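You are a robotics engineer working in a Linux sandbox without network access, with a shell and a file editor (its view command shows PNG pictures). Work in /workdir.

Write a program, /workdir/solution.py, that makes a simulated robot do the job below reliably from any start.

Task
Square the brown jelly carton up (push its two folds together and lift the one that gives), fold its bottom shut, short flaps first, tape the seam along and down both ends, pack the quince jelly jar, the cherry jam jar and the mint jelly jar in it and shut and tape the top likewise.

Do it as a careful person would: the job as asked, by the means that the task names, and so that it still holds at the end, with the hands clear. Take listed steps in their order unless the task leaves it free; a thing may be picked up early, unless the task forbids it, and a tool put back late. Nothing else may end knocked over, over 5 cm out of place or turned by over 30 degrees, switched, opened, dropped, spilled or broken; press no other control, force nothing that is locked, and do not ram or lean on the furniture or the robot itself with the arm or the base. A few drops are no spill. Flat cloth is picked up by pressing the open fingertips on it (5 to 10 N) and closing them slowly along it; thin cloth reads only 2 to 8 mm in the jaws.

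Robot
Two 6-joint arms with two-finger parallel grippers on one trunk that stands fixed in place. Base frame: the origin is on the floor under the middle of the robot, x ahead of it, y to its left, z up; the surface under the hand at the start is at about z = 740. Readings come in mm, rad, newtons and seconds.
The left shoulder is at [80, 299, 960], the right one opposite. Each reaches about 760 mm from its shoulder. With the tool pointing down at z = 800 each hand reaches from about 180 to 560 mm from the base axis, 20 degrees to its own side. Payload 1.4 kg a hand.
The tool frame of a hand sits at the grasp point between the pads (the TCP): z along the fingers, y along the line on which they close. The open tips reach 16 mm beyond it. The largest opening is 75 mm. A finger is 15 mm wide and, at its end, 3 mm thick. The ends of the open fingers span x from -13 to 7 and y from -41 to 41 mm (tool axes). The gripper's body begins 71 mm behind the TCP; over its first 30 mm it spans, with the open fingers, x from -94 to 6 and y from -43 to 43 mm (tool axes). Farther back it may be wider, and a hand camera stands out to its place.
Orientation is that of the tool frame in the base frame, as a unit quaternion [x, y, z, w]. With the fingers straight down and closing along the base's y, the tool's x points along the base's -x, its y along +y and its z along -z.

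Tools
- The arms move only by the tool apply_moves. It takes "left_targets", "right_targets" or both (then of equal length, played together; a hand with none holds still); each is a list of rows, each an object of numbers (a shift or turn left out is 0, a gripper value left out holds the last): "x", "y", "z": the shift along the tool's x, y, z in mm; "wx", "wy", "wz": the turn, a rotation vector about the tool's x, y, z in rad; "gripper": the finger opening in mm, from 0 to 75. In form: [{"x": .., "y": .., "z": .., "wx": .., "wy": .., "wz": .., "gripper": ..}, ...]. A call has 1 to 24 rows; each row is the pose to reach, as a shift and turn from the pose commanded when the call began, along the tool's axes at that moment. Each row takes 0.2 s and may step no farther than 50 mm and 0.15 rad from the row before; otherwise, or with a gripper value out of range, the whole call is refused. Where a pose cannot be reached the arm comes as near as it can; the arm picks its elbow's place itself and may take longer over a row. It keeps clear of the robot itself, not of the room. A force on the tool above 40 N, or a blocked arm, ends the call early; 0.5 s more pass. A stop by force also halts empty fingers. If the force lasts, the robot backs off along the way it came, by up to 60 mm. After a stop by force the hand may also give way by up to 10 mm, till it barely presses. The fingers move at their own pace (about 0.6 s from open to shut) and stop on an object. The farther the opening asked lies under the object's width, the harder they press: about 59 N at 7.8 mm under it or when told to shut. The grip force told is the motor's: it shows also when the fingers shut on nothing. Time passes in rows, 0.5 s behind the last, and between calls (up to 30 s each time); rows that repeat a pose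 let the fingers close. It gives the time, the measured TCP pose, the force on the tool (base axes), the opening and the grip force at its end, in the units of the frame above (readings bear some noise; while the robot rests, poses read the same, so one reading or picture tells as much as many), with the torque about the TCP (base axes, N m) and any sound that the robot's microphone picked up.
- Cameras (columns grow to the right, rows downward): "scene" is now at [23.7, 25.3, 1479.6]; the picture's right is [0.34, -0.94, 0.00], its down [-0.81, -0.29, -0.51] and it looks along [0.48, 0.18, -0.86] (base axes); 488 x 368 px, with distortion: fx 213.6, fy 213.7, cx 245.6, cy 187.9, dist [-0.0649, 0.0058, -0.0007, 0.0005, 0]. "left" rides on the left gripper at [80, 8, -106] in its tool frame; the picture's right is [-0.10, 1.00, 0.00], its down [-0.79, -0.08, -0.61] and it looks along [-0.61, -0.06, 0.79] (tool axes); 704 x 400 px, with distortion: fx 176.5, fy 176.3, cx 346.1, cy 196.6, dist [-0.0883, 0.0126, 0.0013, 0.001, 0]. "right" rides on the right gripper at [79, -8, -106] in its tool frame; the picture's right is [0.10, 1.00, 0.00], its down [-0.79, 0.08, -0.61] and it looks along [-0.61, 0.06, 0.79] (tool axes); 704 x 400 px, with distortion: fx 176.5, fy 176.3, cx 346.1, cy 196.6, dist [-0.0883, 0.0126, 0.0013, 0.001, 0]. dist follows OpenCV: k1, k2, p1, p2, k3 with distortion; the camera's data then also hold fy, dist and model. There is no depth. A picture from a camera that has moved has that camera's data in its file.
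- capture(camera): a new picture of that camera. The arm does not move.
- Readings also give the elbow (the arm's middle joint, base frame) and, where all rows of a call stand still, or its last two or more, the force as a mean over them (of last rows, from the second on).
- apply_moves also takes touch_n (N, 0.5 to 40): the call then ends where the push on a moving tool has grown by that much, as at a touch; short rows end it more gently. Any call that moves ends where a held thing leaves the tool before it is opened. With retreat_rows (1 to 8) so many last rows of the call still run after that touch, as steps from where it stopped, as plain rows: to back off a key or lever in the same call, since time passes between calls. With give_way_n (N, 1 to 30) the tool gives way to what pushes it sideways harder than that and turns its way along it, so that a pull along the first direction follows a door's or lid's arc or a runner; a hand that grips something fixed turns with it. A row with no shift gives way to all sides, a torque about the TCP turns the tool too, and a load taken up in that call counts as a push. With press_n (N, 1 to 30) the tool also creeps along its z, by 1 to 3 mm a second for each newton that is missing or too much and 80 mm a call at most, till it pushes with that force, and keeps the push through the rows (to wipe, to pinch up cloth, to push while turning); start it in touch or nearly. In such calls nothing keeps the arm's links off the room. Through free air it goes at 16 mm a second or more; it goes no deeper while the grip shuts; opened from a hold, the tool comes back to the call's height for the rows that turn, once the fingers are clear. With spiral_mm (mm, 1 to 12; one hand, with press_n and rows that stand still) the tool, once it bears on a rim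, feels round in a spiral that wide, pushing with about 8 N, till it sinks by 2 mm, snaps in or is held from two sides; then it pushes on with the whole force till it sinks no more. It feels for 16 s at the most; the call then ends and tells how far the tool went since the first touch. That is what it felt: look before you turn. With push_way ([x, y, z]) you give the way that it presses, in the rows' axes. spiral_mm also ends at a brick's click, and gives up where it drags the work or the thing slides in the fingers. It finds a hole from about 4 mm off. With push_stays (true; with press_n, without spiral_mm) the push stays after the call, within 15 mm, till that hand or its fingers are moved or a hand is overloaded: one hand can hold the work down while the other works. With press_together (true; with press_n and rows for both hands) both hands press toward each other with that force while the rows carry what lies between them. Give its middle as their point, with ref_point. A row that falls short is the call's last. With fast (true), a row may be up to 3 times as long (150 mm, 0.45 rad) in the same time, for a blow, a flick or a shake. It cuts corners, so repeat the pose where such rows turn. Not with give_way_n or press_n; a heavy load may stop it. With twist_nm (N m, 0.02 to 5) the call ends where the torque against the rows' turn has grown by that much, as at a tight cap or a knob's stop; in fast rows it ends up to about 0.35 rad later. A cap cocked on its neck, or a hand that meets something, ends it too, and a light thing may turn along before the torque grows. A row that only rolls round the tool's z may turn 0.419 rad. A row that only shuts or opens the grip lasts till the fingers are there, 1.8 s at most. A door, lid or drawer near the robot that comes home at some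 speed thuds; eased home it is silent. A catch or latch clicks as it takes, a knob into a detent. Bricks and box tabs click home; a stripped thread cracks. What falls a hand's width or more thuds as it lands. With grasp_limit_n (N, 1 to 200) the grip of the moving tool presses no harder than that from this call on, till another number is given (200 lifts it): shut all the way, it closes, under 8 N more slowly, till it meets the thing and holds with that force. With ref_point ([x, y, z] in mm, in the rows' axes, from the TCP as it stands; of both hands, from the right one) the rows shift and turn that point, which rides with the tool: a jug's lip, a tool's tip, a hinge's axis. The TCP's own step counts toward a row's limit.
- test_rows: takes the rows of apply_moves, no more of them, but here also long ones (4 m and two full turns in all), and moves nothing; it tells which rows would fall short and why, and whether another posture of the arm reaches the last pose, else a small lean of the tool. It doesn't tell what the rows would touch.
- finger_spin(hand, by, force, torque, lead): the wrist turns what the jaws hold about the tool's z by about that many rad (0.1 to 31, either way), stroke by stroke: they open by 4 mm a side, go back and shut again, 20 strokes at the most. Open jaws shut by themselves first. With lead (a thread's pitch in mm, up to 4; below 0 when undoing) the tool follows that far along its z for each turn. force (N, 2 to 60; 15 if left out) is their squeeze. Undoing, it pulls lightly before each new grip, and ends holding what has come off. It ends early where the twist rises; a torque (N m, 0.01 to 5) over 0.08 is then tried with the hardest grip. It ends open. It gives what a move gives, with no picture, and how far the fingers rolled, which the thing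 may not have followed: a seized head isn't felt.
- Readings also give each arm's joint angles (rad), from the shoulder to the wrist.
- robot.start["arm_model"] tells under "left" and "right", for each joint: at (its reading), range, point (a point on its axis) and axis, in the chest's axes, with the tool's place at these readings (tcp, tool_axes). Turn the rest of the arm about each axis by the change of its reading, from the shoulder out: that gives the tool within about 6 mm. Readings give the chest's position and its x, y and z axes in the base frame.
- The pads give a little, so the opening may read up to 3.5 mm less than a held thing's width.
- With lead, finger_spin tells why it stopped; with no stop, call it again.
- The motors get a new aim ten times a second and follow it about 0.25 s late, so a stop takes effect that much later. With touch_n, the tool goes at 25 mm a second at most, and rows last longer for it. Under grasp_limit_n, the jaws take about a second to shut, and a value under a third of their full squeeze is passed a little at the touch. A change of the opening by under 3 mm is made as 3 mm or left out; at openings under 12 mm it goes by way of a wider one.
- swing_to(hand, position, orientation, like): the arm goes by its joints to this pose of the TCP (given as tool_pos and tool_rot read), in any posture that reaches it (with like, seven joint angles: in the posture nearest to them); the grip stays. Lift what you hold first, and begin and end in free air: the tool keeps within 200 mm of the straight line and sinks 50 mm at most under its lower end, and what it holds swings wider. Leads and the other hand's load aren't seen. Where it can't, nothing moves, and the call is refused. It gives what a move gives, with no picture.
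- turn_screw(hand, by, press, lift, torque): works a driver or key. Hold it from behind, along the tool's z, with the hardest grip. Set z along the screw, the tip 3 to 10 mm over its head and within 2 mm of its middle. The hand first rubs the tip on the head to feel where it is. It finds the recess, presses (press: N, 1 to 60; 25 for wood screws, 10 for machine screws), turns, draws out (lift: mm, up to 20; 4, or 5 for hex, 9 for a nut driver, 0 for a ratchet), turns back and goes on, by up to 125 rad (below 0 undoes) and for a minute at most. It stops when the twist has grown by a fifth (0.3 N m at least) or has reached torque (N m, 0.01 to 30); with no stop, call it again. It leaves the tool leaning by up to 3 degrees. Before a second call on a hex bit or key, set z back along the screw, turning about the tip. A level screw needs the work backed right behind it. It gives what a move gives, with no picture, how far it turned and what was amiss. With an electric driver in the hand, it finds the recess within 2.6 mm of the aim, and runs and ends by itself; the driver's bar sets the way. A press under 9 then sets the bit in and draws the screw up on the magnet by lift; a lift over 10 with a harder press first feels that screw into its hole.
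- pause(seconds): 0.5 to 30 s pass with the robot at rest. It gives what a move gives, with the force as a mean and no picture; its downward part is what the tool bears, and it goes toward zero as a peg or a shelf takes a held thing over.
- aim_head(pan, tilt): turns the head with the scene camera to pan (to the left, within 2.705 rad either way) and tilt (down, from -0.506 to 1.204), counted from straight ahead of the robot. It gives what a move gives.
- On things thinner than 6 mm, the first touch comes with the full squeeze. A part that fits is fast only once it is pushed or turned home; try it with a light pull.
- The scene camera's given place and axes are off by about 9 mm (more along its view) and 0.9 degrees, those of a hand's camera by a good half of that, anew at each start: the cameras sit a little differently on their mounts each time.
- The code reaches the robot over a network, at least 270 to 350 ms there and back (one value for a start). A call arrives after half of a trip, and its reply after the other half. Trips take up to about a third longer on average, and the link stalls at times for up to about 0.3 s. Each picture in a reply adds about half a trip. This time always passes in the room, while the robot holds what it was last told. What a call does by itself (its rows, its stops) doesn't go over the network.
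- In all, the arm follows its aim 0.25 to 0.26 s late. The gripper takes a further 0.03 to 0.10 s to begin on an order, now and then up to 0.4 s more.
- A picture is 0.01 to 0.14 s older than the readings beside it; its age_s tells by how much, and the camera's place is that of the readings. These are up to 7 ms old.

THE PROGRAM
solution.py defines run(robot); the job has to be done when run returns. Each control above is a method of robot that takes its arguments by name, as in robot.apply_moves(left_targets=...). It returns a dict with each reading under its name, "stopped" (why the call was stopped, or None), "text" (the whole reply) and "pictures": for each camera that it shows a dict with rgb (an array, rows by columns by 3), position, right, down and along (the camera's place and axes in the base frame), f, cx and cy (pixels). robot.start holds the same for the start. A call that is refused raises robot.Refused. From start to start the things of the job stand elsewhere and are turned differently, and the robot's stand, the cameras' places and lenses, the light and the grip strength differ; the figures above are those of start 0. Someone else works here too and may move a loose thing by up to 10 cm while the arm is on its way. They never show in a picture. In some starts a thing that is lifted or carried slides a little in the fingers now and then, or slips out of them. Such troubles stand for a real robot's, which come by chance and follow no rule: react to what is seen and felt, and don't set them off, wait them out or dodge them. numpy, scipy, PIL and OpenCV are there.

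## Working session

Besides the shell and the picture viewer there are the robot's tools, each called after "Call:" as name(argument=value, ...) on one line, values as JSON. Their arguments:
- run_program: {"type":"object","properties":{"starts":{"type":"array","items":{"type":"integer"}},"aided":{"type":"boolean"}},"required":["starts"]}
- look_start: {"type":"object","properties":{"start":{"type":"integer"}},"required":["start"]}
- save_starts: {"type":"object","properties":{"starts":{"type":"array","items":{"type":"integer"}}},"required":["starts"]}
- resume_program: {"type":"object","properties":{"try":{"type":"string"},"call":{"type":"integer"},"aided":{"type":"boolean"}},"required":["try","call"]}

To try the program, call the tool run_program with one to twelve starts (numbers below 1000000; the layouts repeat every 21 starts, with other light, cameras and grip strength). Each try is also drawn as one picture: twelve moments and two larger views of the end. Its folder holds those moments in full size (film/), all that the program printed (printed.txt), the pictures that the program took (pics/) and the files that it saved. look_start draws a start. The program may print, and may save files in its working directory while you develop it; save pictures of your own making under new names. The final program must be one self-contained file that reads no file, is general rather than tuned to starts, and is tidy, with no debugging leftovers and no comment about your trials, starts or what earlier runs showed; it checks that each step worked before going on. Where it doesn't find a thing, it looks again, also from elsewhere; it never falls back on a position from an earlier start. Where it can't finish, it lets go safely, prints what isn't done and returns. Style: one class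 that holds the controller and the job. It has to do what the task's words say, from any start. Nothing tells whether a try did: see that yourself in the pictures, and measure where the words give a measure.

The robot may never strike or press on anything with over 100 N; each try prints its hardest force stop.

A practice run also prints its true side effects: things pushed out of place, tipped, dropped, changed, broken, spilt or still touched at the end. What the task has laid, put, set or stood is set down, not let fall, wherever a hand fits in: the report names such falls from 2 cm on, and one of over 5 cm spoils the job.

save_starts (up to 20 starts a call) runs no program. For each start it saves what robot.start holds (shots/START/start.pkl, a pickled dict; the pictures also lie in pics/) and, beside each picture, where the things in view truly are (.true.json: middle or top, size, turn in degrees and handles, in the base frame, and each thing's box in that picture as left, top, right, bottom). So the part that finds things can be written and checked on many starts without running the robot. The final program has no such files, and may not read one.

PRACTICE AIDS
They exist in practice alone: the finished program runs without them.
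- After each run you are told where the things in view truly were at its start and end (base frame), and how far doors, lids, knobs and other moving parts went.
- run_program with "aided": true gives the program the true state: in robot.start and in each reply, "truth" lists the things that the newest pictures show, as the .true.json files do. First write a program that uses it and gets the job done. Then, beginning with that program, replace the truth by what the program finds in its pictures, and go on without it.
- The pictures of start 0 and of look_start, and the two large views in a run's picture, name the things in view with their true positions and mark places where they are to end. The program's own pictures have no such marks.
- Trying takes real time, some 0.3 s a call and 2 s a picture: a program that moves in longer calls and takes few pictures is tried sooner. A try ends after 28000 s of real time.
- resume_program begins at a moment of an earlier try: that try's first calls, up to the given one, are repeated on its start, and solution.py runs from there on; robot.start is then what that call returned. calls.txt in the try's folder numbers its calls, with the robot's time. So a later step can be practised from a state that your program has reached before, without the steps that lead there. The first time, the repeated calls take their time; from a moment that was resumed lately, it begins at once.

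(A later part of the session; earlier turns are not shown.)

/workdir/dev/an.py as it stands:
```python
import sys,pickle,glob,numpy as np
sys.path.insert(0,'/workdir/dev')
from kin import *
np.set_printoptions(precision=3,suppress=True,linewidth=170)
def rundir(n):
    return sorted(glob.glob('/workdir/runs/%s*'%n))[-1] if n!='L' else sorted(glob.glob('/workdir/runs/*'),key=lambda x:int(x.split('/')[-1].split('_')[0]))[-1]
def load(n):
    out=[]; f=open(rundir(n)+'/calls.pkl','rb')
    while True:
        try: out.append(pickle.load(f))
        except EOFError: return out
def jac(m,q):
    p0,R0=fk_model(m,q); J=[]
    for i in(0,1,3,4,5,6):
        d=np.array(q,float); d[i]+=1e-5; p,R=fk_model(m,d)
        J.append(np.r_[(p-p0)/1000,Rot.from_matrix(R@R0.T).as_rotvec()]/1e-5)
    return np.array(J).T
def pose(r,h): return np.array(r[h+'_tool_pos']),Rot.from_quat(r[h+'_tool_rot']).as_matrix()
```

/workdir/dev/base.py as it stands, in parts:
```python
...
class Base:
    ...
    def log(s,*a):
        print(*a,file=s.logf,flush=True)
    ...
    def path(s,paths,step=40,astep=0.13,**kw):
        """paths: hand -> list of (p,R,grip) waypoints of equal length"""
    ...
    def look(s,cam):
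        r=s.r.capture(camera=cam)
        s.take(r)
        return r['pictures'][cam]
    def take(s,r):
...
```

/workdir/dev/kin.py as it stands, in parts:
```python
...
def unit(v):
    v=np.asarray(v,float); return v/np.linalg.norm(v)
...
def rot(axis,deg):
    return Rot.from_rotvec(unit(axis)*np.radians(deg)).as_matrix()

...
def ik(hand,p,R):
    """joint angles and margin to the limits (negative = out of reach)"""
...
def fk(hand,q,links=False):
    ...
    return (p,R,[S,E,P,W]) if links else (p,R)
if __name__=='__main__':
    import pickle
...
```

Call:
run_program(starts=[6,27,8], aided=true)

```text
start 6: the program ran to its end; ended at 304 s after 170 calls; force stops 0; side effects: none; picture: runs/006_start6/film.png
truly, at the start (base frame, mm): quince jelly jar middle [517.0, 249.0, 776.0], turned 7.0 degrees; brown jelly carton inside top [435.0, 36.0, 818.0], turned -104.0 degrees; cherry jam jar middle [635.0, -6.0, 776.0], turned -33.0 degrees; mint jelly jar middle [336.0, -267.0, 776.0], turned -78.0 degrees; brown jelly carton back bottom flap middle [356.0, -99.0, 751.0], turned to 0.0 degrees (shut 90.0, open 0.0); brown jelly carton left bottom flap middle [404.0, 80.0, 748.0], turned to 0.0 degrees (shut 90.0, open 0.0); brown jelly carton back wall middle [442.0, -121.0, 751.0], turned to 178.0 degrees (shut 90.0, open 0.0); brown jelly carton front bottom flap middle [392.0, 46.0, 742.0], turned to 0.0 degrees (shut 90.0, open 0.0); brown jelly carton left wall middle [487.0, 59.0, 748.0], turned to 2.0 degrees (shut 90.0, open 0.0); brown jelly carton back top flap middle [528.0, -142.0, 751.0], turned to 0.0 degrees (shut 90.0, open 0.0); brown jelly carton left top flap middle [569.0, 38.0, 748.0], turned to 0.0 degrees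 (shut 90.0, open 0.0); blue tape gun middle [539.0, -406.0, 769.0], turned 10.0 degrees
truly, at the end (base frame, mm): quince jelly jar middle [517.0, 249.0, 776.0], turned 7.0 degrees; brown jelly carton inside top [435.0, 36.0, 818.0], turned -104.0 degrees; cherry jam jar middle [635.0, -6.0, 776.0], turned -33.0 degrees; mint jelly jar middle [336.0, -267.0, 776.0], turned -78.0 degrees; blue tape gun middle [539.0, -406.0, 769.0], turned 10.0 degrees
truly, parts that move: brown jelly carton back bottom flap turns from 90 (shut) to 0 (open) degrees: 0 at the start, 0 to 0 on the way, 0 at the end; brown jelly carton left bottom flap turns from 90 (shut) to 0 (open) degrees: 0 at the start, 0 to 0 on the way, 0 at the end; brown jelly carton back wall turns from 90 (shut) to 0 (open) degrees: 178 at the start, 178 to 178 on the way, 178 at the end; brown jelly carton front bottom flap turns from 90 (shut) to 0 (open) degrees: 0 at the start, 0 to 0 on the way, 0 at the end; brown jelly carton left wall turns from 90 (shut) to 0 (open) degrees: 2 at the start, 2 to 2 on the way, 2 at the end; brown jelly carton back top flap turns from 90 (shut) to 0 (open) degrees: 0 at the start, 0 to 0 on the way, 0 at the end; brown jelly carton left top flap turns from 90 (shut) to 0 (open) degrees: 0 at the start, 0 to 0 on the way, 0 at the end; brown jelly carton front top flap turns from 90 (shut) to 0 (open) degrees: 0 at the start, 0 to 0 on the way, 0 at the end

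start 27: the program ran to its end; ended at 308 s after 170 calls; force stops 0; side effects: none; picture: runs/006_start27/film.png
truly, at the start (base frame, mm): quince jelly jar middle [517.0, 249.0, 776.0], turned 7.0 degrees; brown jelly carton inside top [435.0, 36.0, 818.0], turned -104.0 degrees; cherry jam jar middle [635.0, -6.0, 776.0], turned -33.0 degrees; mint jelly jar middle [336.0, -267.0, 776.0], turned -78.0 degrees; brown jelly carton back bottom flap middle [356.0, -99.0, 751.0], turned to 0.0 degrees (shut 90.0, open 0.0); brown jelly carton left bottom flap middle [404.0, 80.0, 748.0], turned to 0.0 degrees (shut 90.0, open 0.0); brown jelly carton front bottom flap middle [392.0, 46.0, 742.0], turned to 0.0 degrees (shut 90.0, open 0.0); brown jelly carton back wall middle [442.0, -121.0, 751.0], turned to 178.0 degrees (shut 90.0, open 0.0); brown jelly carton left wall middle [487.0, 59.0, 748.0], turned to 2.0 degrees (shut 90.0, open 0.0); brown jelly carton back top flap middle [528.0, -142.0, 751.0], turned to 0.0 degrees (shut 90.0, open 0.0); brown jelly carton left top flap middle [569.0, 38.0, 748.0], turned to 0.0 degrees (shut 90.0, open 0.0)
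truly, at the end (base frame, mm): quince jelly jar middle [517.0, 249.0, 776.0], turned 7.0 degrees; brown jelly carton inside top [435.0, 36.0, 818.0], turned -104.0 degrees; cherry jam jar middle [635.0, -6.0, 776.0], turned -33.0 degrees; mint jelly jar middle [336.0, -267.0, 776.0], turned -78.0 degrees; blue tape gun middle [539.0, -406.0, 769.0], turned 10.0 degrees
truly, parts that move: brown jelly carton back bottom flap turns from 90 (shut) to 0 (open) degrees: 0 at the start, 0 to 0 on the way, 0 at the end; brown jelly carton left bottom flap turns from 90 (shut) to 0 (open) degrees: 0 at the start, 0 to 0 on the way, 0 at the end; brown jelly carton front bottom flap turns from 90 (shut) to 0 (open) degrees: 0 at the start, 0 to 0 on the way, 0 at the end; brown jelly carton back wall turns from 90 (shut) to 0 (open) degrees: 178 at the start, 178 to 178 on the way, 178 at the end; brown jelly carton left wall turns from 90 (shut) to 0 (open) degrees: 2 at the start, 2 to 2 on the way, 2 at the end; brown jelly carton back top flap turns from 90 (shut) to 0 (open) degrees: 0 at the start, 0 to 0 on the way, 0 at the end; brown jelly carton left top flap turns from 90 (shut) to 0 (open) degrees: 0 at the start, 0 to 0 on the way, 0 at the end; brown jelly carton front top flap turns from 90 (shut) to 0 (open) degrees: 0 at the start, 0 to 0 on the way, 0 at the end

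start 8: the program ran to its end; ended at 290 s after 166 calls; force stops 0; side effects: none; picture: runs/006_start8/film.png
truly, at the start (base frame, mm): quince jelly jar middle [499.0, 202.0, 776.0], turned 34.0 degrees; brown jelly carton inside top [414.0, -8.0, 818.0], turned -112.0 degrees; cherry jam jar middle [639.0, 112.0, 776.0], turned 85.0 degrees; mint jelly jar middle [588.0, -303.0, 776.0], turned -22.0 degrees; brown jelly carton back bottom flap middle [318.0, -131.0, 751.0], turned to 0.0 degrees (shut 90.0, open 0.0); brown jelly carton left bottom flap middle [390.0, 40.0, 748.0], turned to 0.0 degrees (shut 90.0, open 0.0); brown jelly carton front bottom flap middle [373.0, 8.0, 742.0], turned to 0.0 degrees (shut 90.0, open 0.0); brown jelly carton back wall middle [401.0, -164.0, 751.0], turned to 178.0 degrees (shut 90.0, open 0.0); brown jelly carton left wall middle [469.0, 9.0, 748.0], turned to 2.0 degrees (shut 90.0, open 0.0); brown jelly carton back top flap middle [483.0, -196.0, 751.0], turned to 0.0 degrees (shut 90.0, open 0.0); brown jelly carton left top flap middle [548.0, -23.0, 748.0], turned to 0.0 degrees (shut 90.0, open 0.0)
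truly, at the end (base frame, mm): brown jelly carton middle [456.0, -24.0, 742.0], turned -112.0 degrees; quince jelly jar middle [499.0, 202.0, 776.0], turned 34.0 degrees; brown jelly carton inside top [414.0, -8.0, 818.0], turned -112.0 degrees; cherry jam jar middle [639.0, 112.0, 776.0], turned 85.0 degrees; mint jelly jar middle [588.0, -303.0, 776.0], turned -22.0 degrees; blue tape gun middle [539.0, -506.0, 769.0], turned 10.0 degrees; brown jelly carton right wall middle [388.0, -196.0, 744.0], turned to 2.0 degrees (shut 90.0, open 0.0); brown jelly carton back wall middle [401.0, -164.0, 751.0], turned to 178.0 degrees (shut 90.0, open 0.0); brown jelly carton back top flap middle [483.0, -196.0, 751.0], turned to 0.0 degrees (shut 90.0, open 0.0); brown jelly carton back bottom flap middle [318.0, -131.0, 751.0], turned to 0.0 degrees (shut 90.0, open 0.0)
truly, parts that move: brown jelly carton back bottom flap turns from 90 (shut) to 0 (open) degrees: 0 at the start, 0 to 0 on the way, 0 at the end; brown jelly carton left bottom flap turns from 90 (shut) to 0 (open) degrees: 0 at the start, 0 to 0 on the way, 0 at the end; brown jelly carton front bottom flap turns from 90 (shut) to 0 (open) degrees: 0 at the start, 0 to 0 on the way, 0 at the end; brown jelly carton back wall turns from 90 (shut) to 0 (open) degrees: 178 at the start, 178 to 178 on the way, 178 at the end; brown jelly carton left wall turns from 90 (shut) to 0 (open) degrees: 2 at the start, 2 to 2 on the way, 2 at the end; brown jelly carton back top flap turns from 90 (shut) to 0 (open) degrees: 0 at the start, 0 to 0 on the way, 0 at the end; brown jelly carton left top flap turns from 90 (shut) to 0 (open) degrees: 0 at the start, 0 to 0 on the way, 0 at the end; brown jelly carton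 front top flap turns from 90 (shut) to 0 (open) degrees: 0 at the start, 0 to 0 on the way, 0 at the end
```

```bash
cd /workdir; grep -h '!!' runs/006_start*/log.txt | cut -c1-200; python3 - <<'EOF'
import sys; sys.path.insert(0,'/workdir/dev')
from an import *
import matplotlib
EOF
python3 - <<'EOF'
import sys; sys.path.insert(0,'/workdir/dev')
from an import *
for run in('006_start6','006_start27'):
  C=load(run); st=C[0][2]
  for h in('left','right'):
    cmd=pose(st,h); k=0; X=[];Y=[];V=[];Q=[];X0=[]; qprev=None
    for name,kw,r in C[1:]:
        if name=='apply_moves' and h+'_targets' in kw:
            row=kw[h+'_targets'][-1]; qprev=ik(h,*cmd)[0]
            cmd=(cmd[0]+cmd[1]@[row['x'],row['y'],row['z']],cmd[1]@Rot.from_rotvec([row['wx'],row['wy'],row['wz']]).as_matrix())
            if 'out of reach' in r['text']: break
            mv=True; r0=r; continue
        if name=='pause' and mv:
            mv=False
            q=np.array(r[h+'_joint angles']); J=jac(st['arm_model'][h],q)
            tau=J.T@np.r_[r[h+'_ft_force'],r[h+'_moment']]
            qc=ik(h,*cmd)[0]
            X.append(ik(h,*pose(r,h))[0]-qc);X0.append(ik(h,*pose(r0,h))[0]-qc);Y.append(tau);V.append(np.sign(qc-qprev));Q.append(qc)
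        elif name=='apply_moves': mv=False
    X=np.array(X);Y=np.array(Y);V=np.array(V);X0=np.array(X0)
    print(run,h,len(X),'dq mean',X.mean(0),'sd',X.std(0),'creep',np.abs(X-X0).max(0))
    for i in range(6):
        A=np.c_[X[:,i],np.ones(len(X))]; co=np.linalg.lstsq(A,Y[:,i],rcond=None)[0]
        print('  j',i+1,'kp,off',co,'res',(A@co-Y[:,i]).std().round(3),'dq vs dir',np.polyfit(V[:,i],X[:,i],1), 'tau vs dir',np.polyfit(V[:,i],Y[:,i],1))
EOF
```

```text
006_start6 left 26 dq mean [-0.    -0.     0.     0.    -0.001 -0.   ] sd [0.003 0.006 0.007 0.006 0.005 0.004] creep [0.004 0.002 0.003 0.004 0.005 0.002]
  j 1 kp,off [-6.326 -0.007] res 0.22 dq vs dir [-0.002 -0.   ] tau vs dir [-0.055 -0.01 ]
  j 2 kp,off [1.871 0.091] res 0.251 dq vs dir [-0.005 -0.   ] tau vs dir [-0.022  0.091]
  j 3 kp,off [32.186  0.104] res 0.281 dq vs dir [-0.004 -0.   ] tau vs dir [-0.245  0.078]
  j 4 kp,off [-17.416   0.069] res 0.23 dq vs dir [-0.004 -0.001] tau vs dir [0.127 0.088]
  j 5 kp,off [2.868 0.033] res 0.068 dq vs dir [-0.004 -0.001] tau vs dir [-0.007  0.031]
  j 6 kp,off [ 1.882 -0.013] res 0.044 dq vs dir [-0.003  0.   ] tau vs dir [-0.014 -0.013]
006_start6 right 26 dq mean [-0.    -0.001  0.001 -0.    -0.002 -0.001] sd [0.003 0.007 0.007 0.006 0.005 0.004] creep [0.005 0.005 0.007 0.006 0.004 0.006]
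  j 1 kp,off [38.693 -0.042] res 0.268 dq vs dir [-0.002  0.   ] tau vs dir [-0.085 -0.039]
  j 2 kp,off [-4.476  0.06 ] res 0.234 dq vs dir [-0.005 -0.   ] tau vs dir [0.081 0.057]
  j 3 kp,off [22.721  0.032] res 0.435 dq vs dir [-0.004  0.001] tau vs dir [-0.382  0.029]
  j 4 kp,off [-15.085   0.032] res 0.307 dq vs dir [-0.004  0.   ] tau vs dir [0.126 0.016]
  j 5 kp,off [-5.625 -0.009] res 0.1 dq vs dir [-0.005 -0.002] tau vs dir [ 0.041 -0.   ]
  j 6 kp,off [-1.12  -0.008] res 0.055 dq vs dir [-0.002 -0.   ] tau vs dir [-0.006 -0.007]
006_start27 left 26 dq mean [-0.001 -0.002  0.002  0.001 -0.002 -0.001] sd [0.003 0.01  0.017 0.011 0.005 0.006] creep [0.002 0.004 0.006 0.007 0.004 0.007]
  j 1 kp,off [7.765 0.019] res 0.26 dq vs dir [-0.001 -0.001] tau vs dir [-0.117  0.006]
  j 2 kp,off [2.024 0.02 ] res 0.21 dq vs dir [-0.004 -0.002] tau vs dir [-0.005  0.015]
  j 3 kp,off [2.606 0.022] res 0.377 dq vs dir [-0.004  0.002] tau vs dir [-0.294 -0.017]
  j 4 kp,off [-7.225  0.023] res 0.232 dq vs dir [-0.005  0.   ] tau vs dir [0.15 0.04]
  j 5 kp,off [3.485 0.009] res 0.098 dq vs dir [-0.003 -0.001] tau vs dir [0.003 0.002]
  j 6 kp,off [ 3.354 -0.018] res 0.044 dq vs dir [-0.004 -0.   ] tau vs dir [-0.02  -0.019]
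006_start27 right 26 dq mean [ 0.001  0.001 -0.001  0.     0.001 -0.   ] sd [0.004 0.006 0.006 0.006 0.005 0.006] creep [0.004 0.003 0.009 0.006 0.004 0.004]
  j 1 kp,off [22.678 -0.052] res 0.275 dq vs dir [-0.002  0.001] tau vs dir [-0.11  -0.031]
  j 2 kp,off [-6.259  0.008] res 0.209 dq vs dir [-0.004  0.002] tau vs dir [ 0.034 -0.003]
  j 3 kp,off [19.946  0.012] res 0.391 dq vs dir [-0.002 -0.001] tau vs dir [-0.302 -0.027]
  j 4 kp,off [-16.115   0.034] res 0.3 dq vs dir [-0.001  0.   ] tau vs dir [0.124 0.012]
  j 5 kp,off [-5.937  0.014] res 0.093 dq vs dir [-0.004  0.001] tau vs dir [0.018 0.011]
  j 6 kp,off [-2.208 -0.009] res 0.051 dq vs dir [-0.004 -0.   ] tau vs dir [-0.01  -0.008]Traceback (most recent call last):
  File "<stdin>", line 3, in <module>
ModuleNotFoundError: No module named 'matplotlib'
```

```bash
cd /workdir; cat > dev/vis.py <<'EOF'
import cv2
from scipy.optimize import least_squares
UP=np.array([0,0,1.])
class View:
    def __init__(s,pic):
        s.rgb=pic['rgb']; s.R=Rot.from_matrix(np.column_stack([pic['right'],pic['down'],pic['along']])).as_matrix(); s.t=np.array(pic['position'],float)
        s.f=np.array([pic['f'],pic.get('fy',pic['f'])]); s.c=np.array([pic['cx'],pic['cy']]); s.dist=np.array(pic['dist'],float)
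        im=cv2.GaussianBlur(s.rgb.astype(np.float32),(0,0),0.6)+2
        lg=np.log(im); rb=lg[...,0]-lg[...,2]; gm=lg[...,1]-(lg[...,0]+lg[...,2])/2
        s.lum=np.log(im.mean(2))
        ok=(im.mean(2)>60)&(im.max(2)<245)&(np.abs(rb)<0.35)
        a=np.percentile(rb[ok],25); b=np.median(gm[ok&(rb<a+0.05)])
        s.warm=rb-a; s.green=gm-b
        s.opp=(im[...,0]*np.exp(-a)-im[...,2])
    def distort(s,x):
        k1,k2,p1,p2,k3=s.dist; r2=(x**2).sum(-1,keepdims=True); a,b=x[...,:1],x[...,1:]
        return x*(1+r2*(k1+r2*(k2+r2*k3)))+np.concatenate([2*p1*a*b+p2*(r2+2*a*a),p1*(r2+2*b*b)+2*p2*a*b],-1)
    def project(s,P,R=None,t=None):
        X=(np.asarray(P)-(s.t if t is None else t))@(s.R if R is None else R)
        x=X[...,:2]/np.maximum(X[...,2:],1e-3+np.linalg.norm(X[...,:2],axis=-1,keepdims=True)/3.5)
        return s.distort(x)*s.f+s.c
    def rays(s,uv):
        d=(np.asarray(uv,float)-s.c)/s.f; x=d.copy()
        for _ in range(25): x+=0.7*(d-s.distort(x))
        v=np.concatenate([x,np.ones_like(x[...,:1])],-1)@s.R.T
        return v/np.linalg.norm(v,axis=-1,keepdims=True)
    def on_plane(s,uv,z):
        v=s.rays(uv); return s.t+v*((z-s.t[2])/np.minimum(v[...,2:],-1e-3))
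    def sample(s,img,uv):
        u=np.asarray(uv,np.float32).reshape(-1,uv.shape[-2],2)
        return cv2.remap(img,u[...,0],u[...,1],cv2.INTER_LINEAR,borderMode=cv2.BORDER_REPLICATE).reshape(uv.shape[:-1]+img.shape[2:])
    def inside(s,uv,m=3):
        h,w=s.lum.shape
        return (uv[...,0]>m)&(uv[...,0]<w-1-m)&(uv[...,1]>m)&(uv[...,1]<h-1-m)

def carton_panels(open_deg,flaps):
    """Mid-surface rectangles (origin, edge a, edge b) in the carton's frame: x along the front wall, y to the top flaps, z inward from the front wall's outer face."""
    t=np.radians(open_deg); e=np.array([np.cos(t),0,np.sin(t)]); X=np.array([1.,0,0]); Y=np.array([0,1.,0])
    a=np.array([-110,0,3.]); corners=[a,a+220*X,a+220*X+150*e,a+150*e]
    walls=[]; fl=[]
    for k in range(4):
        p,q=corners[k],corners[(k+1)%4]; d=unit(q-p); inward=np.cross(d,Y); L=np.linalg.norm(q-p); h=46.75 if k%2 else 50.5
        walls.append((p-1.5*inward-h*Y,d*L,2*h*Y))
        for j,sg in enumerate((-1,1)):
            f=np.radians(flaps[4*j+k]); way=sg*Y*np.cos(f)+inward*np.sin(f); out=sg*Y*np.sin(f)-inward*np.cos(f)
            fl.append((p+sg*h*Y+1.5*out+2*d,d*(L-4),76*way))
    return np.array(walls+fl[0::2]+fl[1::2])

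def hits(panels,o,d):
    """distances along rays d from o to every panel (inf where missed)"""
    O,A,B=panels[:,0],panels[:,1],panels[:,2]; N=np.cross(A,B)
    with np.errstate(all='ignore'):
        t=((O-o)*N).sum(1)/(d@N.T)
        a=(((o-O)*A).sum(1)+t*(d@A.T))/(A*A).sum(1); b=(((o-O)*B).sum(1)+t*(d@B.T))/(B*B).sum(1)
    return np.where((t>0)&(a>=0)&(a<=1)&(b>=0)&(b<=1),t,np.inf)
EOF
cat > dev/calib.py <<'EOF'
import sys; sys.path.insert(0,'/workdir/dev')
from an import *
exec(open('/workdir/dev/vis.py').read())
def outline(v,pan):
    P=[];T=[];E=[];N=[]
    for O,A,B in pan:
        n=unit(np.cross(A,B))
        for o,a,e in((O,A,-B),(O+B,A,B),(O,B,-A),(O+A,B,A)):
            k=int(np.linalg.norm(a)/7); s=(np.arange(k)+.5)/k
            P.append(o+s[:,None]*a); T+=[unit(a)]*k; E+=[unit(e)]*k; N+=[n]*k
    P=np.vstack(P);T=np.array(T);E=np.array(E);N=np.array(N)
    uv=v.project(P); t=v.project(P+T)-uv; t/=np.linalg.norm(t,axis=1,keepdims=True); n=t[:,::-1]*[1,-1]
    n*=np.sign(((v.project(P+E)-uv)*n).sum(1))[:,None]
    P=P+1.5*N*np.sign(((v.project(P+N)-uv)*n).sum(1))[:,None]; uv=v.project(P)
    ok=v.inside(uv,6)
    for d in(0.7,4): ok&=np.isinf(hits(pan,v.t,v.rays(uv+d*n)).min(1))
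    return P[ok],uv[ok],n[ok]
def fit(v,pan,draw=None):
    R0,t0=v.R.copy(),v.t.copy(); x=np.zeros(6)
    for rng in(28,16,8,4,3):
        P,uv,n=outline(v,pan)
        s=np.arange(-rng-3,rng+3.1,0.5); S=uv[:,None]+s[None,:,None]*n[:,None]
        w=v.sample(v.warm,S); L=v.sample(v.lum,S); o=v.sample(v.opp,S)
        br=np.clip(w/0.5,0,1)
        g=np.where((L[:,12:]>np.log(65))&(w[:,:-12]>0.45)&(w[:,12:]<0.25),(o[:,4:-8]-o[:,8:-4]),0)
        k=g.argmax(1); best=g.max(1); i=np.arange(len(k)); km=np.clip(k,1,g.shape[1]-2)
        den=g[i,km-1]-2*g[i,km]+g[i,km+1]; sub=np.where(den<-1e-6,0.5*(g[i,km-1]-g[i,km+1])/np.minimum(den,-1e-6),0).clip(-1,1)
        ok=best>8; m=uv+(s[k+6]+sub*0.5)[:,None]*n
        P,m,n=P[ok],m[ok],n[ok]
        if len(P)<20: return None
        def res(x): 
            R=Rot.from_rotvec(x[3:]/200).as_matrix()@R0
            return np.r_[((v.project(P,R,t0+x[:3])-m)*n).sum(1),x/30]
        r=least_squares(res,x,loss='cauchy',f_scale=max(rng/6,0.5)); x=r.x
        v.R=Rot.from_rotvec(x[3:]/200).as_matrix()@R0; v.t=t0+x[:3]
    e=res(x)[:-6]; J=r.jac; sd=np.sqrt(np.diag(np.linalg.inv(J.T@J)))*0.5
    return x,np.median(np.abs(e)),(np.abs(e)<1).sum(),sd,m
def world(pan,R,t):
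    out=pan@R.T; out[:,0]+=t; return out
if __name__=='__main__':
  out={}
  for run in sys.argv[1:]:
    C=load(run); T={}
    for n,k,r in C:
        for t in r.get('truth',[]): T[t['name'].replace('brown jelly carton ','')]=t
    loc={'back bottom flap':(150,-88.5),'back top flap':(150,88.5),'front bottom flap':(0,-88.5),'left bottom flap':(-35,-84.75),'left top flap':(-35,84.75),'left wall':(-35,0),'back wall':(150,0),'right wall':(185,0),'front top flap':(0,88.5),'right bottom flap':(185,-84.75)}
    A=np.array([loc[k] for k in loc if k in T]); B=np.array([T[k]['centre'][:2] for k in loc if k in T])
    f=lambda x:(A@rot(UP,x[2])[:2,:2].T+x[:2]-B).ravel()
    x=least_squares(f,[450,0,T['inside']['yaw']]).x; print(x)
    pan=world(carton_panels(2.4,np.zeros(8)),rot(UP,x[2]),np.r_[x[:2],740])
    rows=[]; last=C[0][2]
    for n,k,r in C[1:]:
        if n!='capture': last=r; continue
        h=k['camera']; v=View(r['pictures'][h]); R0,t0=v.R.copy(),v.t.copy(); o=fit(v,pan)
        if o is None: continue
        if h=='scene': print('scene',o[0][:3],np.degrees(o[0][3:]/200),o[1:3]); continue
        p,R=pose(last,h); dR=v.R@R0.T; tip=v.t+dR@(p-t0)
        rows.append(dict(h=h,q=ik(h,p,R)[0],p=p,R=R,dR=dR,dt=v.t-t0,t0=t0,R0=R0,sd=o[3],n=o[2],e=o[1],rgb=v.rgb))
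        if len(rows)%4==0: print(h,'q',rows[-1]['q'].round(1),'dtcp',(tip-p).round(1),'drot',np.degrees(o[0][3:]/200).round(1),'e %.2f n %d'%o[1:3],'sd',o[3].max().round(1))
    out[run]=rows
  pickle.dump(out,open('/workdir/tmp/calib.pkl','wb'))
EOF
time python3 dev/calib.py 006_start6 006_start27 006_start8
```

```text
[ 478.178   24.804 -104.049]
scene [-11.59    7.151   2.176] [-0.767  0.528 -0.272] (np.float64(0.19239611157235148), np.int64(262))
left q [ 0.6  0.7  1.2  0.6  1.5 -0.8] dtcp [-6.9 13.4 -0.4] drot [-3.1  2.6  3.5] e 0.24 n 161 sd 1.2
left q [0.6 0.3 1.4 1.  1.  0.3] dtcp [-11.2  12.3   1.6] drot [-1.   3.5  3.5] e 0.27 n 229 sd 1.8
left q [0.1 0.5 1.5 0.9 1.2 1.9] dtcp [-0.2  2.5 13.6] drot [-3.3  2.4  4.2] e 0.23 n 176 sd 3.3
left q [ 0.8  0.4  1.8  0.2  1.7 -1.3] dtcp [ 0.2 11.3  1.6] drot [-3.3  3.4  2.9] e 0.17 n 121 sd 3.6
left q [ 1.1  0.4  1.4  0.7  2.  -0.3] dtcp [-9.9 13.9 -3.7] drot [-3.4  2.4  3.5] e 0.26 n 136 sd 3.2
left q [ 0.   0.5  1.6  1.3  1.2 -0.2] dtcp [-4.7  6.6  3.6] drot [-0.8  0.5  5.7] e 0.33 n 228 sd 2.4
right q [-0.1  0.3  1.5  1.1  1.1  0.7] dtcp [-7.9  5.3 -2.8] drot [-2.   1.2  1.6] e 0.29 n 233 sd 2.2
right q [ 0.3  0.3  1.4  0.9  1.2 -1.2] dtcp [ 4.  -8.1 -7.9] drot [-2.   0.5  0.5] e 0.26 n 203 sd 1.8
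right q [-0.   0.2  2.   0.6  1.5 -0.7] dtcp [ 1.  -4.5 -3.1] drot [-1.9  2.2  1.1] e 0.25 n 146 sd 2.3
right q [ 0.7  0.4  1.6  1.2  1.4 -0.8] dtcp [ 5.  -6.9 -0.7] drot [-2.  -0.4  2.1] e 0.23 n 173 sd 1.4
right q [ 0.7 -0.1  2.3 -0.   2.  -1.7] dtcp [ 7.2 -3.4 -1.1] drot [-3.1  0.2  0.5] e 0.24 n 204 sd 2.6
right q [-0.7 -0.2  2.3  1.2  0.8  0.7] dtcp [-1.7 10.1  2.7] drot [-0.7  0.7  2.1] e 0.27 n 256 sd 2.3
right q [-0.2  0.8  1.1  1.4  0.9 -0.2] dtcp [-4.6  2.4 -2.3] drot [-1.4  0.9  1.8] e 0.27 n 229 sd 1.3
[ 478.178   24.804 -104.049]
scene [  8.538   3.325 -13.05 ] [ 0.072 -0.61  -0.426] (np.float64(0.21366296754961994), np.int64(257))
left q [ 0.6  0.7  1.2  0.6  1.5 -0.8] dtcp [-0.3 -2.  -2. ] drot [-3.6  2.9  2.9] e 0.20 n 140 sd 1.7
left q [0.6 0.3 1.4 1.  1.  0.3] dtcp [ 0.2  1.4 -1.6] drot [-1.7  2.9  3.5] e 0.29 n 207 sd 1.7
left q [0.1 0.5 1.5 0.9 1.2 1.9] dtcp [ 3.5  7.7 -0.2] drot [-2.4  2.5  4.1] e 0.27 n 164 sd 12.0
left q [ 0.8  0.4  1.8  0.2  1.7 -1.3] dtcp [-1.7 -4.5 -3.9] drot [-3.4  3.4  2.4] e 0.21 n 112 sd 3.6
left q [ 1.1  0.5  1.4  0.7  2.  -0.3] dtcp [-0.   1.1 -4. ] drot [-4.   2.7  2.5] e 0.24 n 132 sd 2.7
left q [ 0.   0.5  1.6  1.3  1.2 -0.2] dtcp [ 5.3 -0.2 -5.1] drot [-1.2 -0.1  5.9] e 0.40 n 204 sd 2.4
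right q [-0.   0.3  1.5  1.1  1.1  0.7] dtcp [-13.    4.3  -1.5] drot [-1.9  0.7  1.2] e 0.29 n 238 sd 1.7
right q [ 0.3  0.3  1.4  0.9  1.2 -1.2] dtcp [  4.6 -11.3  -6.5] drot [-1.9  1.1  0.6] e 0.27 n 206 sd 1.7
right q [-0.   0.2  2.   0.6  1.5 -0.7] dtcp [-2.2 -6.8 -0.7] drot [-1.6  2.3  0.9] e 0.25 n 145 sd 2.4
right q [ 0.7  0.4  1.6  1.2  1.4 -0.8] dtcp [  5.3 -10.1   1.6] drot [-1.9 -0.2  1.8] e 0.26 n 168 sd 2.2
right q [ 0.7 -0.1  2.3 -0.   2.  -1.7] dtcp [ 6.3 -5.8  2. ] drot [-3.   0.7  0.2] e 0.25 n 203 sd 2.6
right q [-0.8 -0.2  2.3  1.2  0.8  0.7] dtcp [-4.3  9.8  6.9] drot [-0.8  0.9  1.7] e 0.28 n 251 sd 2.3
right q [-0.2  0.8  1.1  1.4  0.9 -0.2] dtcp [-7.9 -0.4 -0.6] drot [-1.2  0.9  1.5] e 0.26 n 239 sd 1.3
[ 455.881  -24.13  -111.582]
scene [-0.461  4.879 -2.764] [-0.024  0.213  0.294] (np.float64(0.18257663680358174), np.int64(266))
left q [0.1 0.6 1.8 1.3 0.6 1.1] dtcp [  2.5   4.9 -10. ] drot [0.5 2.6 3. ] e 0.31 n 204 sd 1.3
left q [ 1.   0.4  1.5  0.8  1.4 -1.6] dtcp [ -8.4  -4.3 -15.5] drot [1.5 3.2 2. ] e 0.28 n 135 sd 2.8
left q [0.6 0.9 1.2 0.8 0.7 0.4] dtcp [12.  -2.8 -9.7] drot [1.4 3.1 2.8] e 0.24 n 89 sd 1.4
left q [-0.2  0.4  1.4  1.2  1.   1.8] dtcp [ -3.3   9.2 -14.5] drot [-2.7  2.7  2.2] e 0.19 n 202 sd 2.1
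left q [ 0.2 -0.1  2.7 -0.8  0.9  1.4] dtcp [18.3  7.  -7.8] drot [-1.2  3.9 -0.7] e 0.34 n 110 sd 14.1
left q [0.2 0.5 1.6 1.2 0.9 1. ] dtcp [ 6.7  8.7 -9. ] drot [0.4 2.6 3.6] e 0.33 n 183 sd 1.3
right q [ 0.7  0.4  1.6  1.2  1.4 -0.8] dtcp [8.6 3.3 0.7] drot [-1.4 -1.4  2.9] e 0.21 n 155 sd 1.8
right q [ 0.9  0.7  1.3  0.9  1.9 -1.2] dtcp [2.5 7.  3.8] drot [-2.5 -1.1  2.2] e 0.27 n 169 sd 1.2
right q [ 0.5  0.7  1.3  1.1  2.  -0.2] dtcp [5.2 2.6 5.5] drot [-2.   0.1  2.6] e 0.17 n 165 sd 1.5
right q [0.6 0.6 1.5 0.5 2.1 1.3] dtcp [-5.3 -1.6  1.2] drot [-3.3 -0.8  1.6] e 0.12 n 84 sd 6.3
right q [ 0.7  0.2  1.9  1.3  1.6 -1. ] dtcp [6.3 8.2 0.1] drot [-1.5 -1.5  3.3] e 0.26 n 164 sd 2.8
right q [-0.5 -0.1  2.4  0.3  0.6  1. ] dtcp [  2.7  -3.  -11.7] drot [-1.8 -0.4  0.9] e 0.31 n 130 sd 9.1
right q [0.5 0.9 0.7 1.3 1.4 0.7] dtcp [-3.5 -4.7 -2.3] drot [-2.2 -2.4  2.3] e 0.25 n 146 sd 1.3<string>:16: RuntimeWarning: overflow encountered in square
<string>:17: RuntimeWarning: invalid value encountered in multiply
<string>:17: RuntimeWarning: overflow encountered in multiply
<string>:17: RuntimeWarning: invalid value encountered in add
<string>:17: RuntimeWarning: overflow encountered in add
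numpy/_core/_methods.py:51: RuntimeWarning: overflow encountered in reduce
  return umr_sum(a, axis, dtype, out, keepdims, initial, where)

real	0m12.049s
user	0m11.630s
sys	0m0.536s
```

```bash
cd /workdir; cat > dev/calib2.py <<'EOF'
import sys; sys.path.insert(0,'/workdir/dev')
from an import *
from scipy.optimize import least_squares
D=pickle.load(open('/workdir/tmp/calib.pkl','rb'))
def grav(h,q):
    def U(q):
        p,R,(S,E,P,W)=fk(h,q,True)
        return 9.81e-3*(1.4*(S[2]+E[2])/2+1.0*(E[2]+P[2])/2+0.45*(P[2]+W[2])/2+0.4*W[2]+0.7*(W+70*R[:,2])[2])
    return np.array([-(U(q+1e-4*e)-U(q))/1e-4 for e in np.eye(6)])
for run,rows in D.items():
  for h in('left','right'):
    rs=[r for r in rows if r['h']==h and r['sd'].max()<4 and r['e']<0.45]
    for r in rs: r['g']=grav(h,r['q'])
    def res(x,mode):
        out=[]
        for r in rs:
            dq=np.radians(x[:6])
            if 'g' in mode: dq=dq+np.radians(x[12:18])*r['g']
            if 's' in mode: dq=dq+np.radians(x[24:30])*np.tanh(r['g']/0.1)
            if 'l' in mode: dq=dq+np.radians(x[30:36])*(r['q']-[0,.5,1.5,1,1.57,0])
            p,R=fk(h,r['q']+dq)
            ct=r['R'].T@(r['t0']-r['p'])+x[6:9]; cR=rot_(x[9:12])@r['R'].T@r['R0']
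            t=p+R@ct; Rc=R@cR
            if 'b' in mode:
                B=rot_(x[21:24]); o=np.array([60,300 if h=='left' else -300,900]); t=o+B@(t-o)+x[18:21]; Rc=B@Rc
            dR=Rot.from_matrix(r['dR']@r['R0']@Rc.T).as_rotvec()
            tt=r['t0']+r['dt']; e=tt-t+np.cross(dR,np.array([450,0,750])-t)
            out+=[e,np.degrees(dR)*4]
        return np.r_[np.concatenate(out),x*0.02]
    rot_=lambda v:Rot.from_rotvec(np.radians(v)).as_matrix()
    for mode in('','g','gb','gs','gl'):
        o=least_squares(res,np.zeros(36),args=(mode,),loss='soft_l1',f_scale=2); e=o.fun[:-36].reshape(-1,6); x=o.x
        print(run,h,len(rs),'%-3s'%mode,'rms mm %.1f deg %.2f'%(np.sqrt((e[:,:3]**2).mean()),np.sqrt((e[:,3:]**2).mean())/4),'dq',x[:6].round(1),'he',x[6:12].round(1),*([x[12:18].round(2)] if 'g' in mode else []),*([x[18:24].round(1)] if 'b' in mode else []),*([x[24:30].round(1)] if 's' in mode else []),*([x[30:].round(1)] if 'l' in mode else []))
EOF
time python3 dev/calib2.py
```

```text
006_start6 left 22     rms mm 2.2 deg 0.44 dq [-1.1 -0.3  1.8 -1.8 -2.3 59.8] he [-58.6 106.7 -13.6  -0.3   0.2  55.2]
006_start6 left 22 g   rms mm 2.0 deg 0.35 dq [-1.2 -1.9  3.5 -2.  -2.3  6.6] he [  6.5   8.8 -11.   -0.2   0.3   2. ] [-0.    0.13 -0.27  0.99  0.04  0.  ]
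006_start6 left 22 gb  rms mm 1.0 deg 0.27 dq [-0.4 -0.1 -0.2 -0.2 -2.6 -2. ] he [  5.5 -11.2  -4.9  -0.1   0.5  -7.1] [ 0.    0.07 -0.01  0.65  1.21  0.  ] [-3.6  7.6 -5.2  0.1 -1.3  0.3]
006_start6 left 22 gs  rms mm 2.0 deg 0.33 dq [-1.1 -0.9  2.1 -2.3 -2.3 21.4] he [ -1.9  41.6 -11.4  -0.2   0.2  16.8] [-0.    0.12 -0.39  0.84 -2.04  0.  ] [-0.  -0.9  2.1  0.3  0.5  0. ]
006_start6 left 22 gl  rms mm 1.6 deg 0.35 dq [-1.4 -2.5  4.3 -2.  -2.2 18.2] he [ 0.7 34.9 -9.7 -0.3  0.3 13.6] [-0.    0.17 -0.41  1.4  -5.1  -0.  ] [ 0.6 -0.2 -0.   0.3 -1.9 -0.2]
006_start6 right 22     rms mm 2.2 deg 0.45 dq [ 0.2  1.  -1.7  2.4  1.1 -3.2] he [5.9 3.5 3.  0.5 0.  1.5]
006_start6 right 22 g   rms mm 1.8 deg 0.44 dq [ 0.2  1.2 -3.5  2.5  1.  -0.5] he [ 5.5 -2.8  4.7  0.6  0.1 -1.2] [ 0.   -0.02  0.28  0.52  0.32  0.  ]
006_start6 right 22 gb  rms mm 1.0 deg 0.41 dq [ 0.1 -0.  -1.1  2.1  1.1  5.3] he [  4.5 -16.2   1.1   0.5   0.   -6.9] [ 0.    0.06  0.11  0.52  1.05 -0.  ] [ 7.1  2.8 -2.4  0.  -0.6  0.2]
006_start6 right 22 gs  rms mm 1.7 deg 0.44 dq [ 0.2  0.5 -1.6  2.5  1.  -2.5] he [5.7 1.7 5.  0.6 0.1 0.8] [ 0.   -0.02  0.23  0.71 -0.49 -0.  ] [-0.   0.5 -1.6 -0.1  0.2  0. ]
006_start6 right 22 gl  rms mm 1.4 deg 0.44 dq [ 0.3  2.  -4.   2.6  1.1 -5.2] he [6.4 8.1 4.2 0.5 0.1 3.6] [-0.   -0.1   0.33  0.44 -4.64 -0.  ] [-0.4  0.7  0.1 -0.2 -2.1 -0. ]
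006_start27 left 19     rms mm 2.1 deg 0.53 dq [-1.1 -0.5  1.7 -1.6 -2.4  2.7] he [-4.9 -1.4 -1.7  0.  -0.3 -1.6]
006_start27 left 19 g   rms mm 1.8 deg 0.44 dq [-1.3 -2.6  3.2 -1.5 -2.5 -1. ] he [-5.7 -8.9  3.2 -0.1 -0.3 -5.2] [-0.    0.15 -0.22  1.13  0.87  0.  ]
006_start27 left 19 gb  rms mm 1.0 deg 0.34 dq [-0.4 -0.1 -0.3 -0.3 -2.7  6.9] he [-7.7  7.2  6.9  0.1 -0.1  2.1] [0.   0.07 0.01 0.73 1.66 0.  ] [-4.4  6.3 -3.2  0.2 -1.4  0.5]
006_start27 left 19 gs  rms mm 1.8 deg 0.43 dq [-1.2 -1.2  1.7 -1.6 -2.5 -0.3] he [-5.6 -7.4  2.8 -0.  -0.3 -4.6] [ 0.    0.14 -0.28  1.01 -1.21 -0.  ] [ 0.  -1.3  1.7  0.1  0.4  0. ]
006_start27 left 19 gl  rms mm 1.6 deg 0.42 dq [-1.5 -2.3  2.9 -1.2 -2.5  3. ] he [-5.8 -0.5  5.  -0.1 -0.2 -1.3] [-0.    0.09 -0.18  1.13 -4.83 -0.  ] [ 0.6  0.7 -0.  -0.1 -2.2 -0.2]
006_start27 right 23     rms mm 2.2 deg 0.47 dq [  0.2   1.1  -1.6   2.2   1.2 -12.3] he [ 8.1 24.  -0.   0.2 -0.1 11. ]
006_start27 right 23 g   rms mm 1.8 deg 0.45 dq [ 0.2  1.2 -3.3  2.5  1.1 -9.2] he [ 8.7 16.5  1.9  0.3 -0.1  7.9] [ 0.   -0.03  0.24  0.54  0.3   0.  ]
006_start27 right 23 gb  rms mm 1.1 deg 0.40 dq [ 0.2  0.5 -1.5  2.2  1.1 -3. ] he [ 9.5  2.  -1.1  0.2 -0.1  1.8] [0.   0.04 0.13 0.56 1.26 0.  ] [ 5.7  2.7 -2.3  0.  -0.7  0.1]
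006_start27 right 23 gs  rms mm 1.7 deg 0.45 dq [  0.2   0.6  -1.5   2.5   1.1 -11. ] he [ 8.4 20.6  2.1  0.3 -0.1  9.7] [ 0.   -0.02  0.19  0.78 -0.28  0.  ] [-0.   0.6 -1.5 -0.1  0.2  0. ]
006_start27 right 23 gl  rms mm 1.5 deg 0.44 dq [  0.4   1.3  -3.2   2.4   1.1 -10.8] he [ 8.9 20.7  1.   0.2 -0.1  9.5] [-0.   -0.01  0.2   0.47 -3.56 -0.  ] [-0.4 -0.1  0.  -0.2 -1.7 -0. ]
006_start8 left 15     rms mm 1.9 deg 0.64 dq [ -1.4   1.   -0.8   1.7  -1.9 -14.5] he [-11.3 -29.4   7.5   0.   -0.7 -16.4]
006_start8 left 15 g   rms mm 1.8 deg 0.57 dq [-1.4  0.3 -0.9  1.7 -1.9 -7.7] he [-10.2 -15.1   9.8  -0.   -0.6  -9.7] [-0.    0.04  0.02  0.72  0.39  0.  ]
006_start8 left 15 gb  rms mm 1.2 deg 0.38 dq [-0.4  1.4 -0.8  2.3 -2.1  2.4] he [-11.2   4.5  11.1   0.2  -0.6  -0.1] [-0.    0.01 -0.02  0.54  1.41  0.  ] [ 4.1  3.4 -3.6  0.2 -1.7  0.4]
006_start8 left 15 gs  rms mm 1.8 deg 0.56 dq [-1.4  0.2 -0.4  1.9 -2.  -8.4] he [-10.1 -16.2  10.4  -0.1  -0.6 -10.3] [ 0.    0.04 -0.02  1.06 -0.27  0.  ] [-0.   0.2 -0.4 -0.2  0.3  0. ]
006_start8 left 15 gl  rms mm 1.6 deg 0.56 dq [ -1.1  -1.3  -0.8   1.5  -1.7 -13.3] he [-12.5 -25.8   8.6   0.   -0.5 -15.4] [ 0.    0.21  0.04  0.42 -3.79  0.  ] [-0.3 -1.5 -0.2 -0.3 -1.6  0.3]
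006_start8 right 23     rms mm 1.7 deg 0.53 dq [ 0.8  0.6 -0.6  0.1  1.9 -3.5] he [-0.5 -1.2 -1.8 -0.4 -0.2  1.2]
006_start8 right 23 g   rms mm 1.5 deg 0.49 dq [ 1.  -0.2 -0.3  0.1  2.1 -3.4] he [-1.5 -1.6 -0.3 -0.4 -0.1  1.2] [-0.    0.05 -0.03  0.69 -0.42  0.  ]
006_start8 right 23 gb  rms mm 1.0 deg 0.35 dq [ 0.3  0.3 -0.7  0.4  1.9 -6. ] he [-1.2  3.5 -1.5 -0.4 -0.2  3.7] [-0.    0.06  0.05  0.47  0.8   0.  ] [-0.3  4.6 -4.2 -0.  -1.2  0.3]
006_start8 right 23 gs  rms mm 1.5 deg 0.50 dq [ 1.  -0.  -0.1  0.   2.1 -6.5] he [-1.1  5.  -0.4 -0.4 -0.1  4.4] [ 0.    0.05 -0.07  0.52 -1.56  0.  ] [ 0.  -0.  -0.1  0.1  0.3  0. ]
006_start8 right 23 gl  rms mm 1.4 deg 0.50 dq [ 1.1 -1.3 -0.3  0.1  2.1 -9.6] he [-1.1 11.7 -0.9 -0.4 -0.2  7.4] [ 0.    0.2  -0.08  0.77  1.25 -0.  ] [-0.2 -1.   0.2  0.2  0.6 -0. ]
real	1m0.860s
user	1m0.901s
sys	0m0.102s
```

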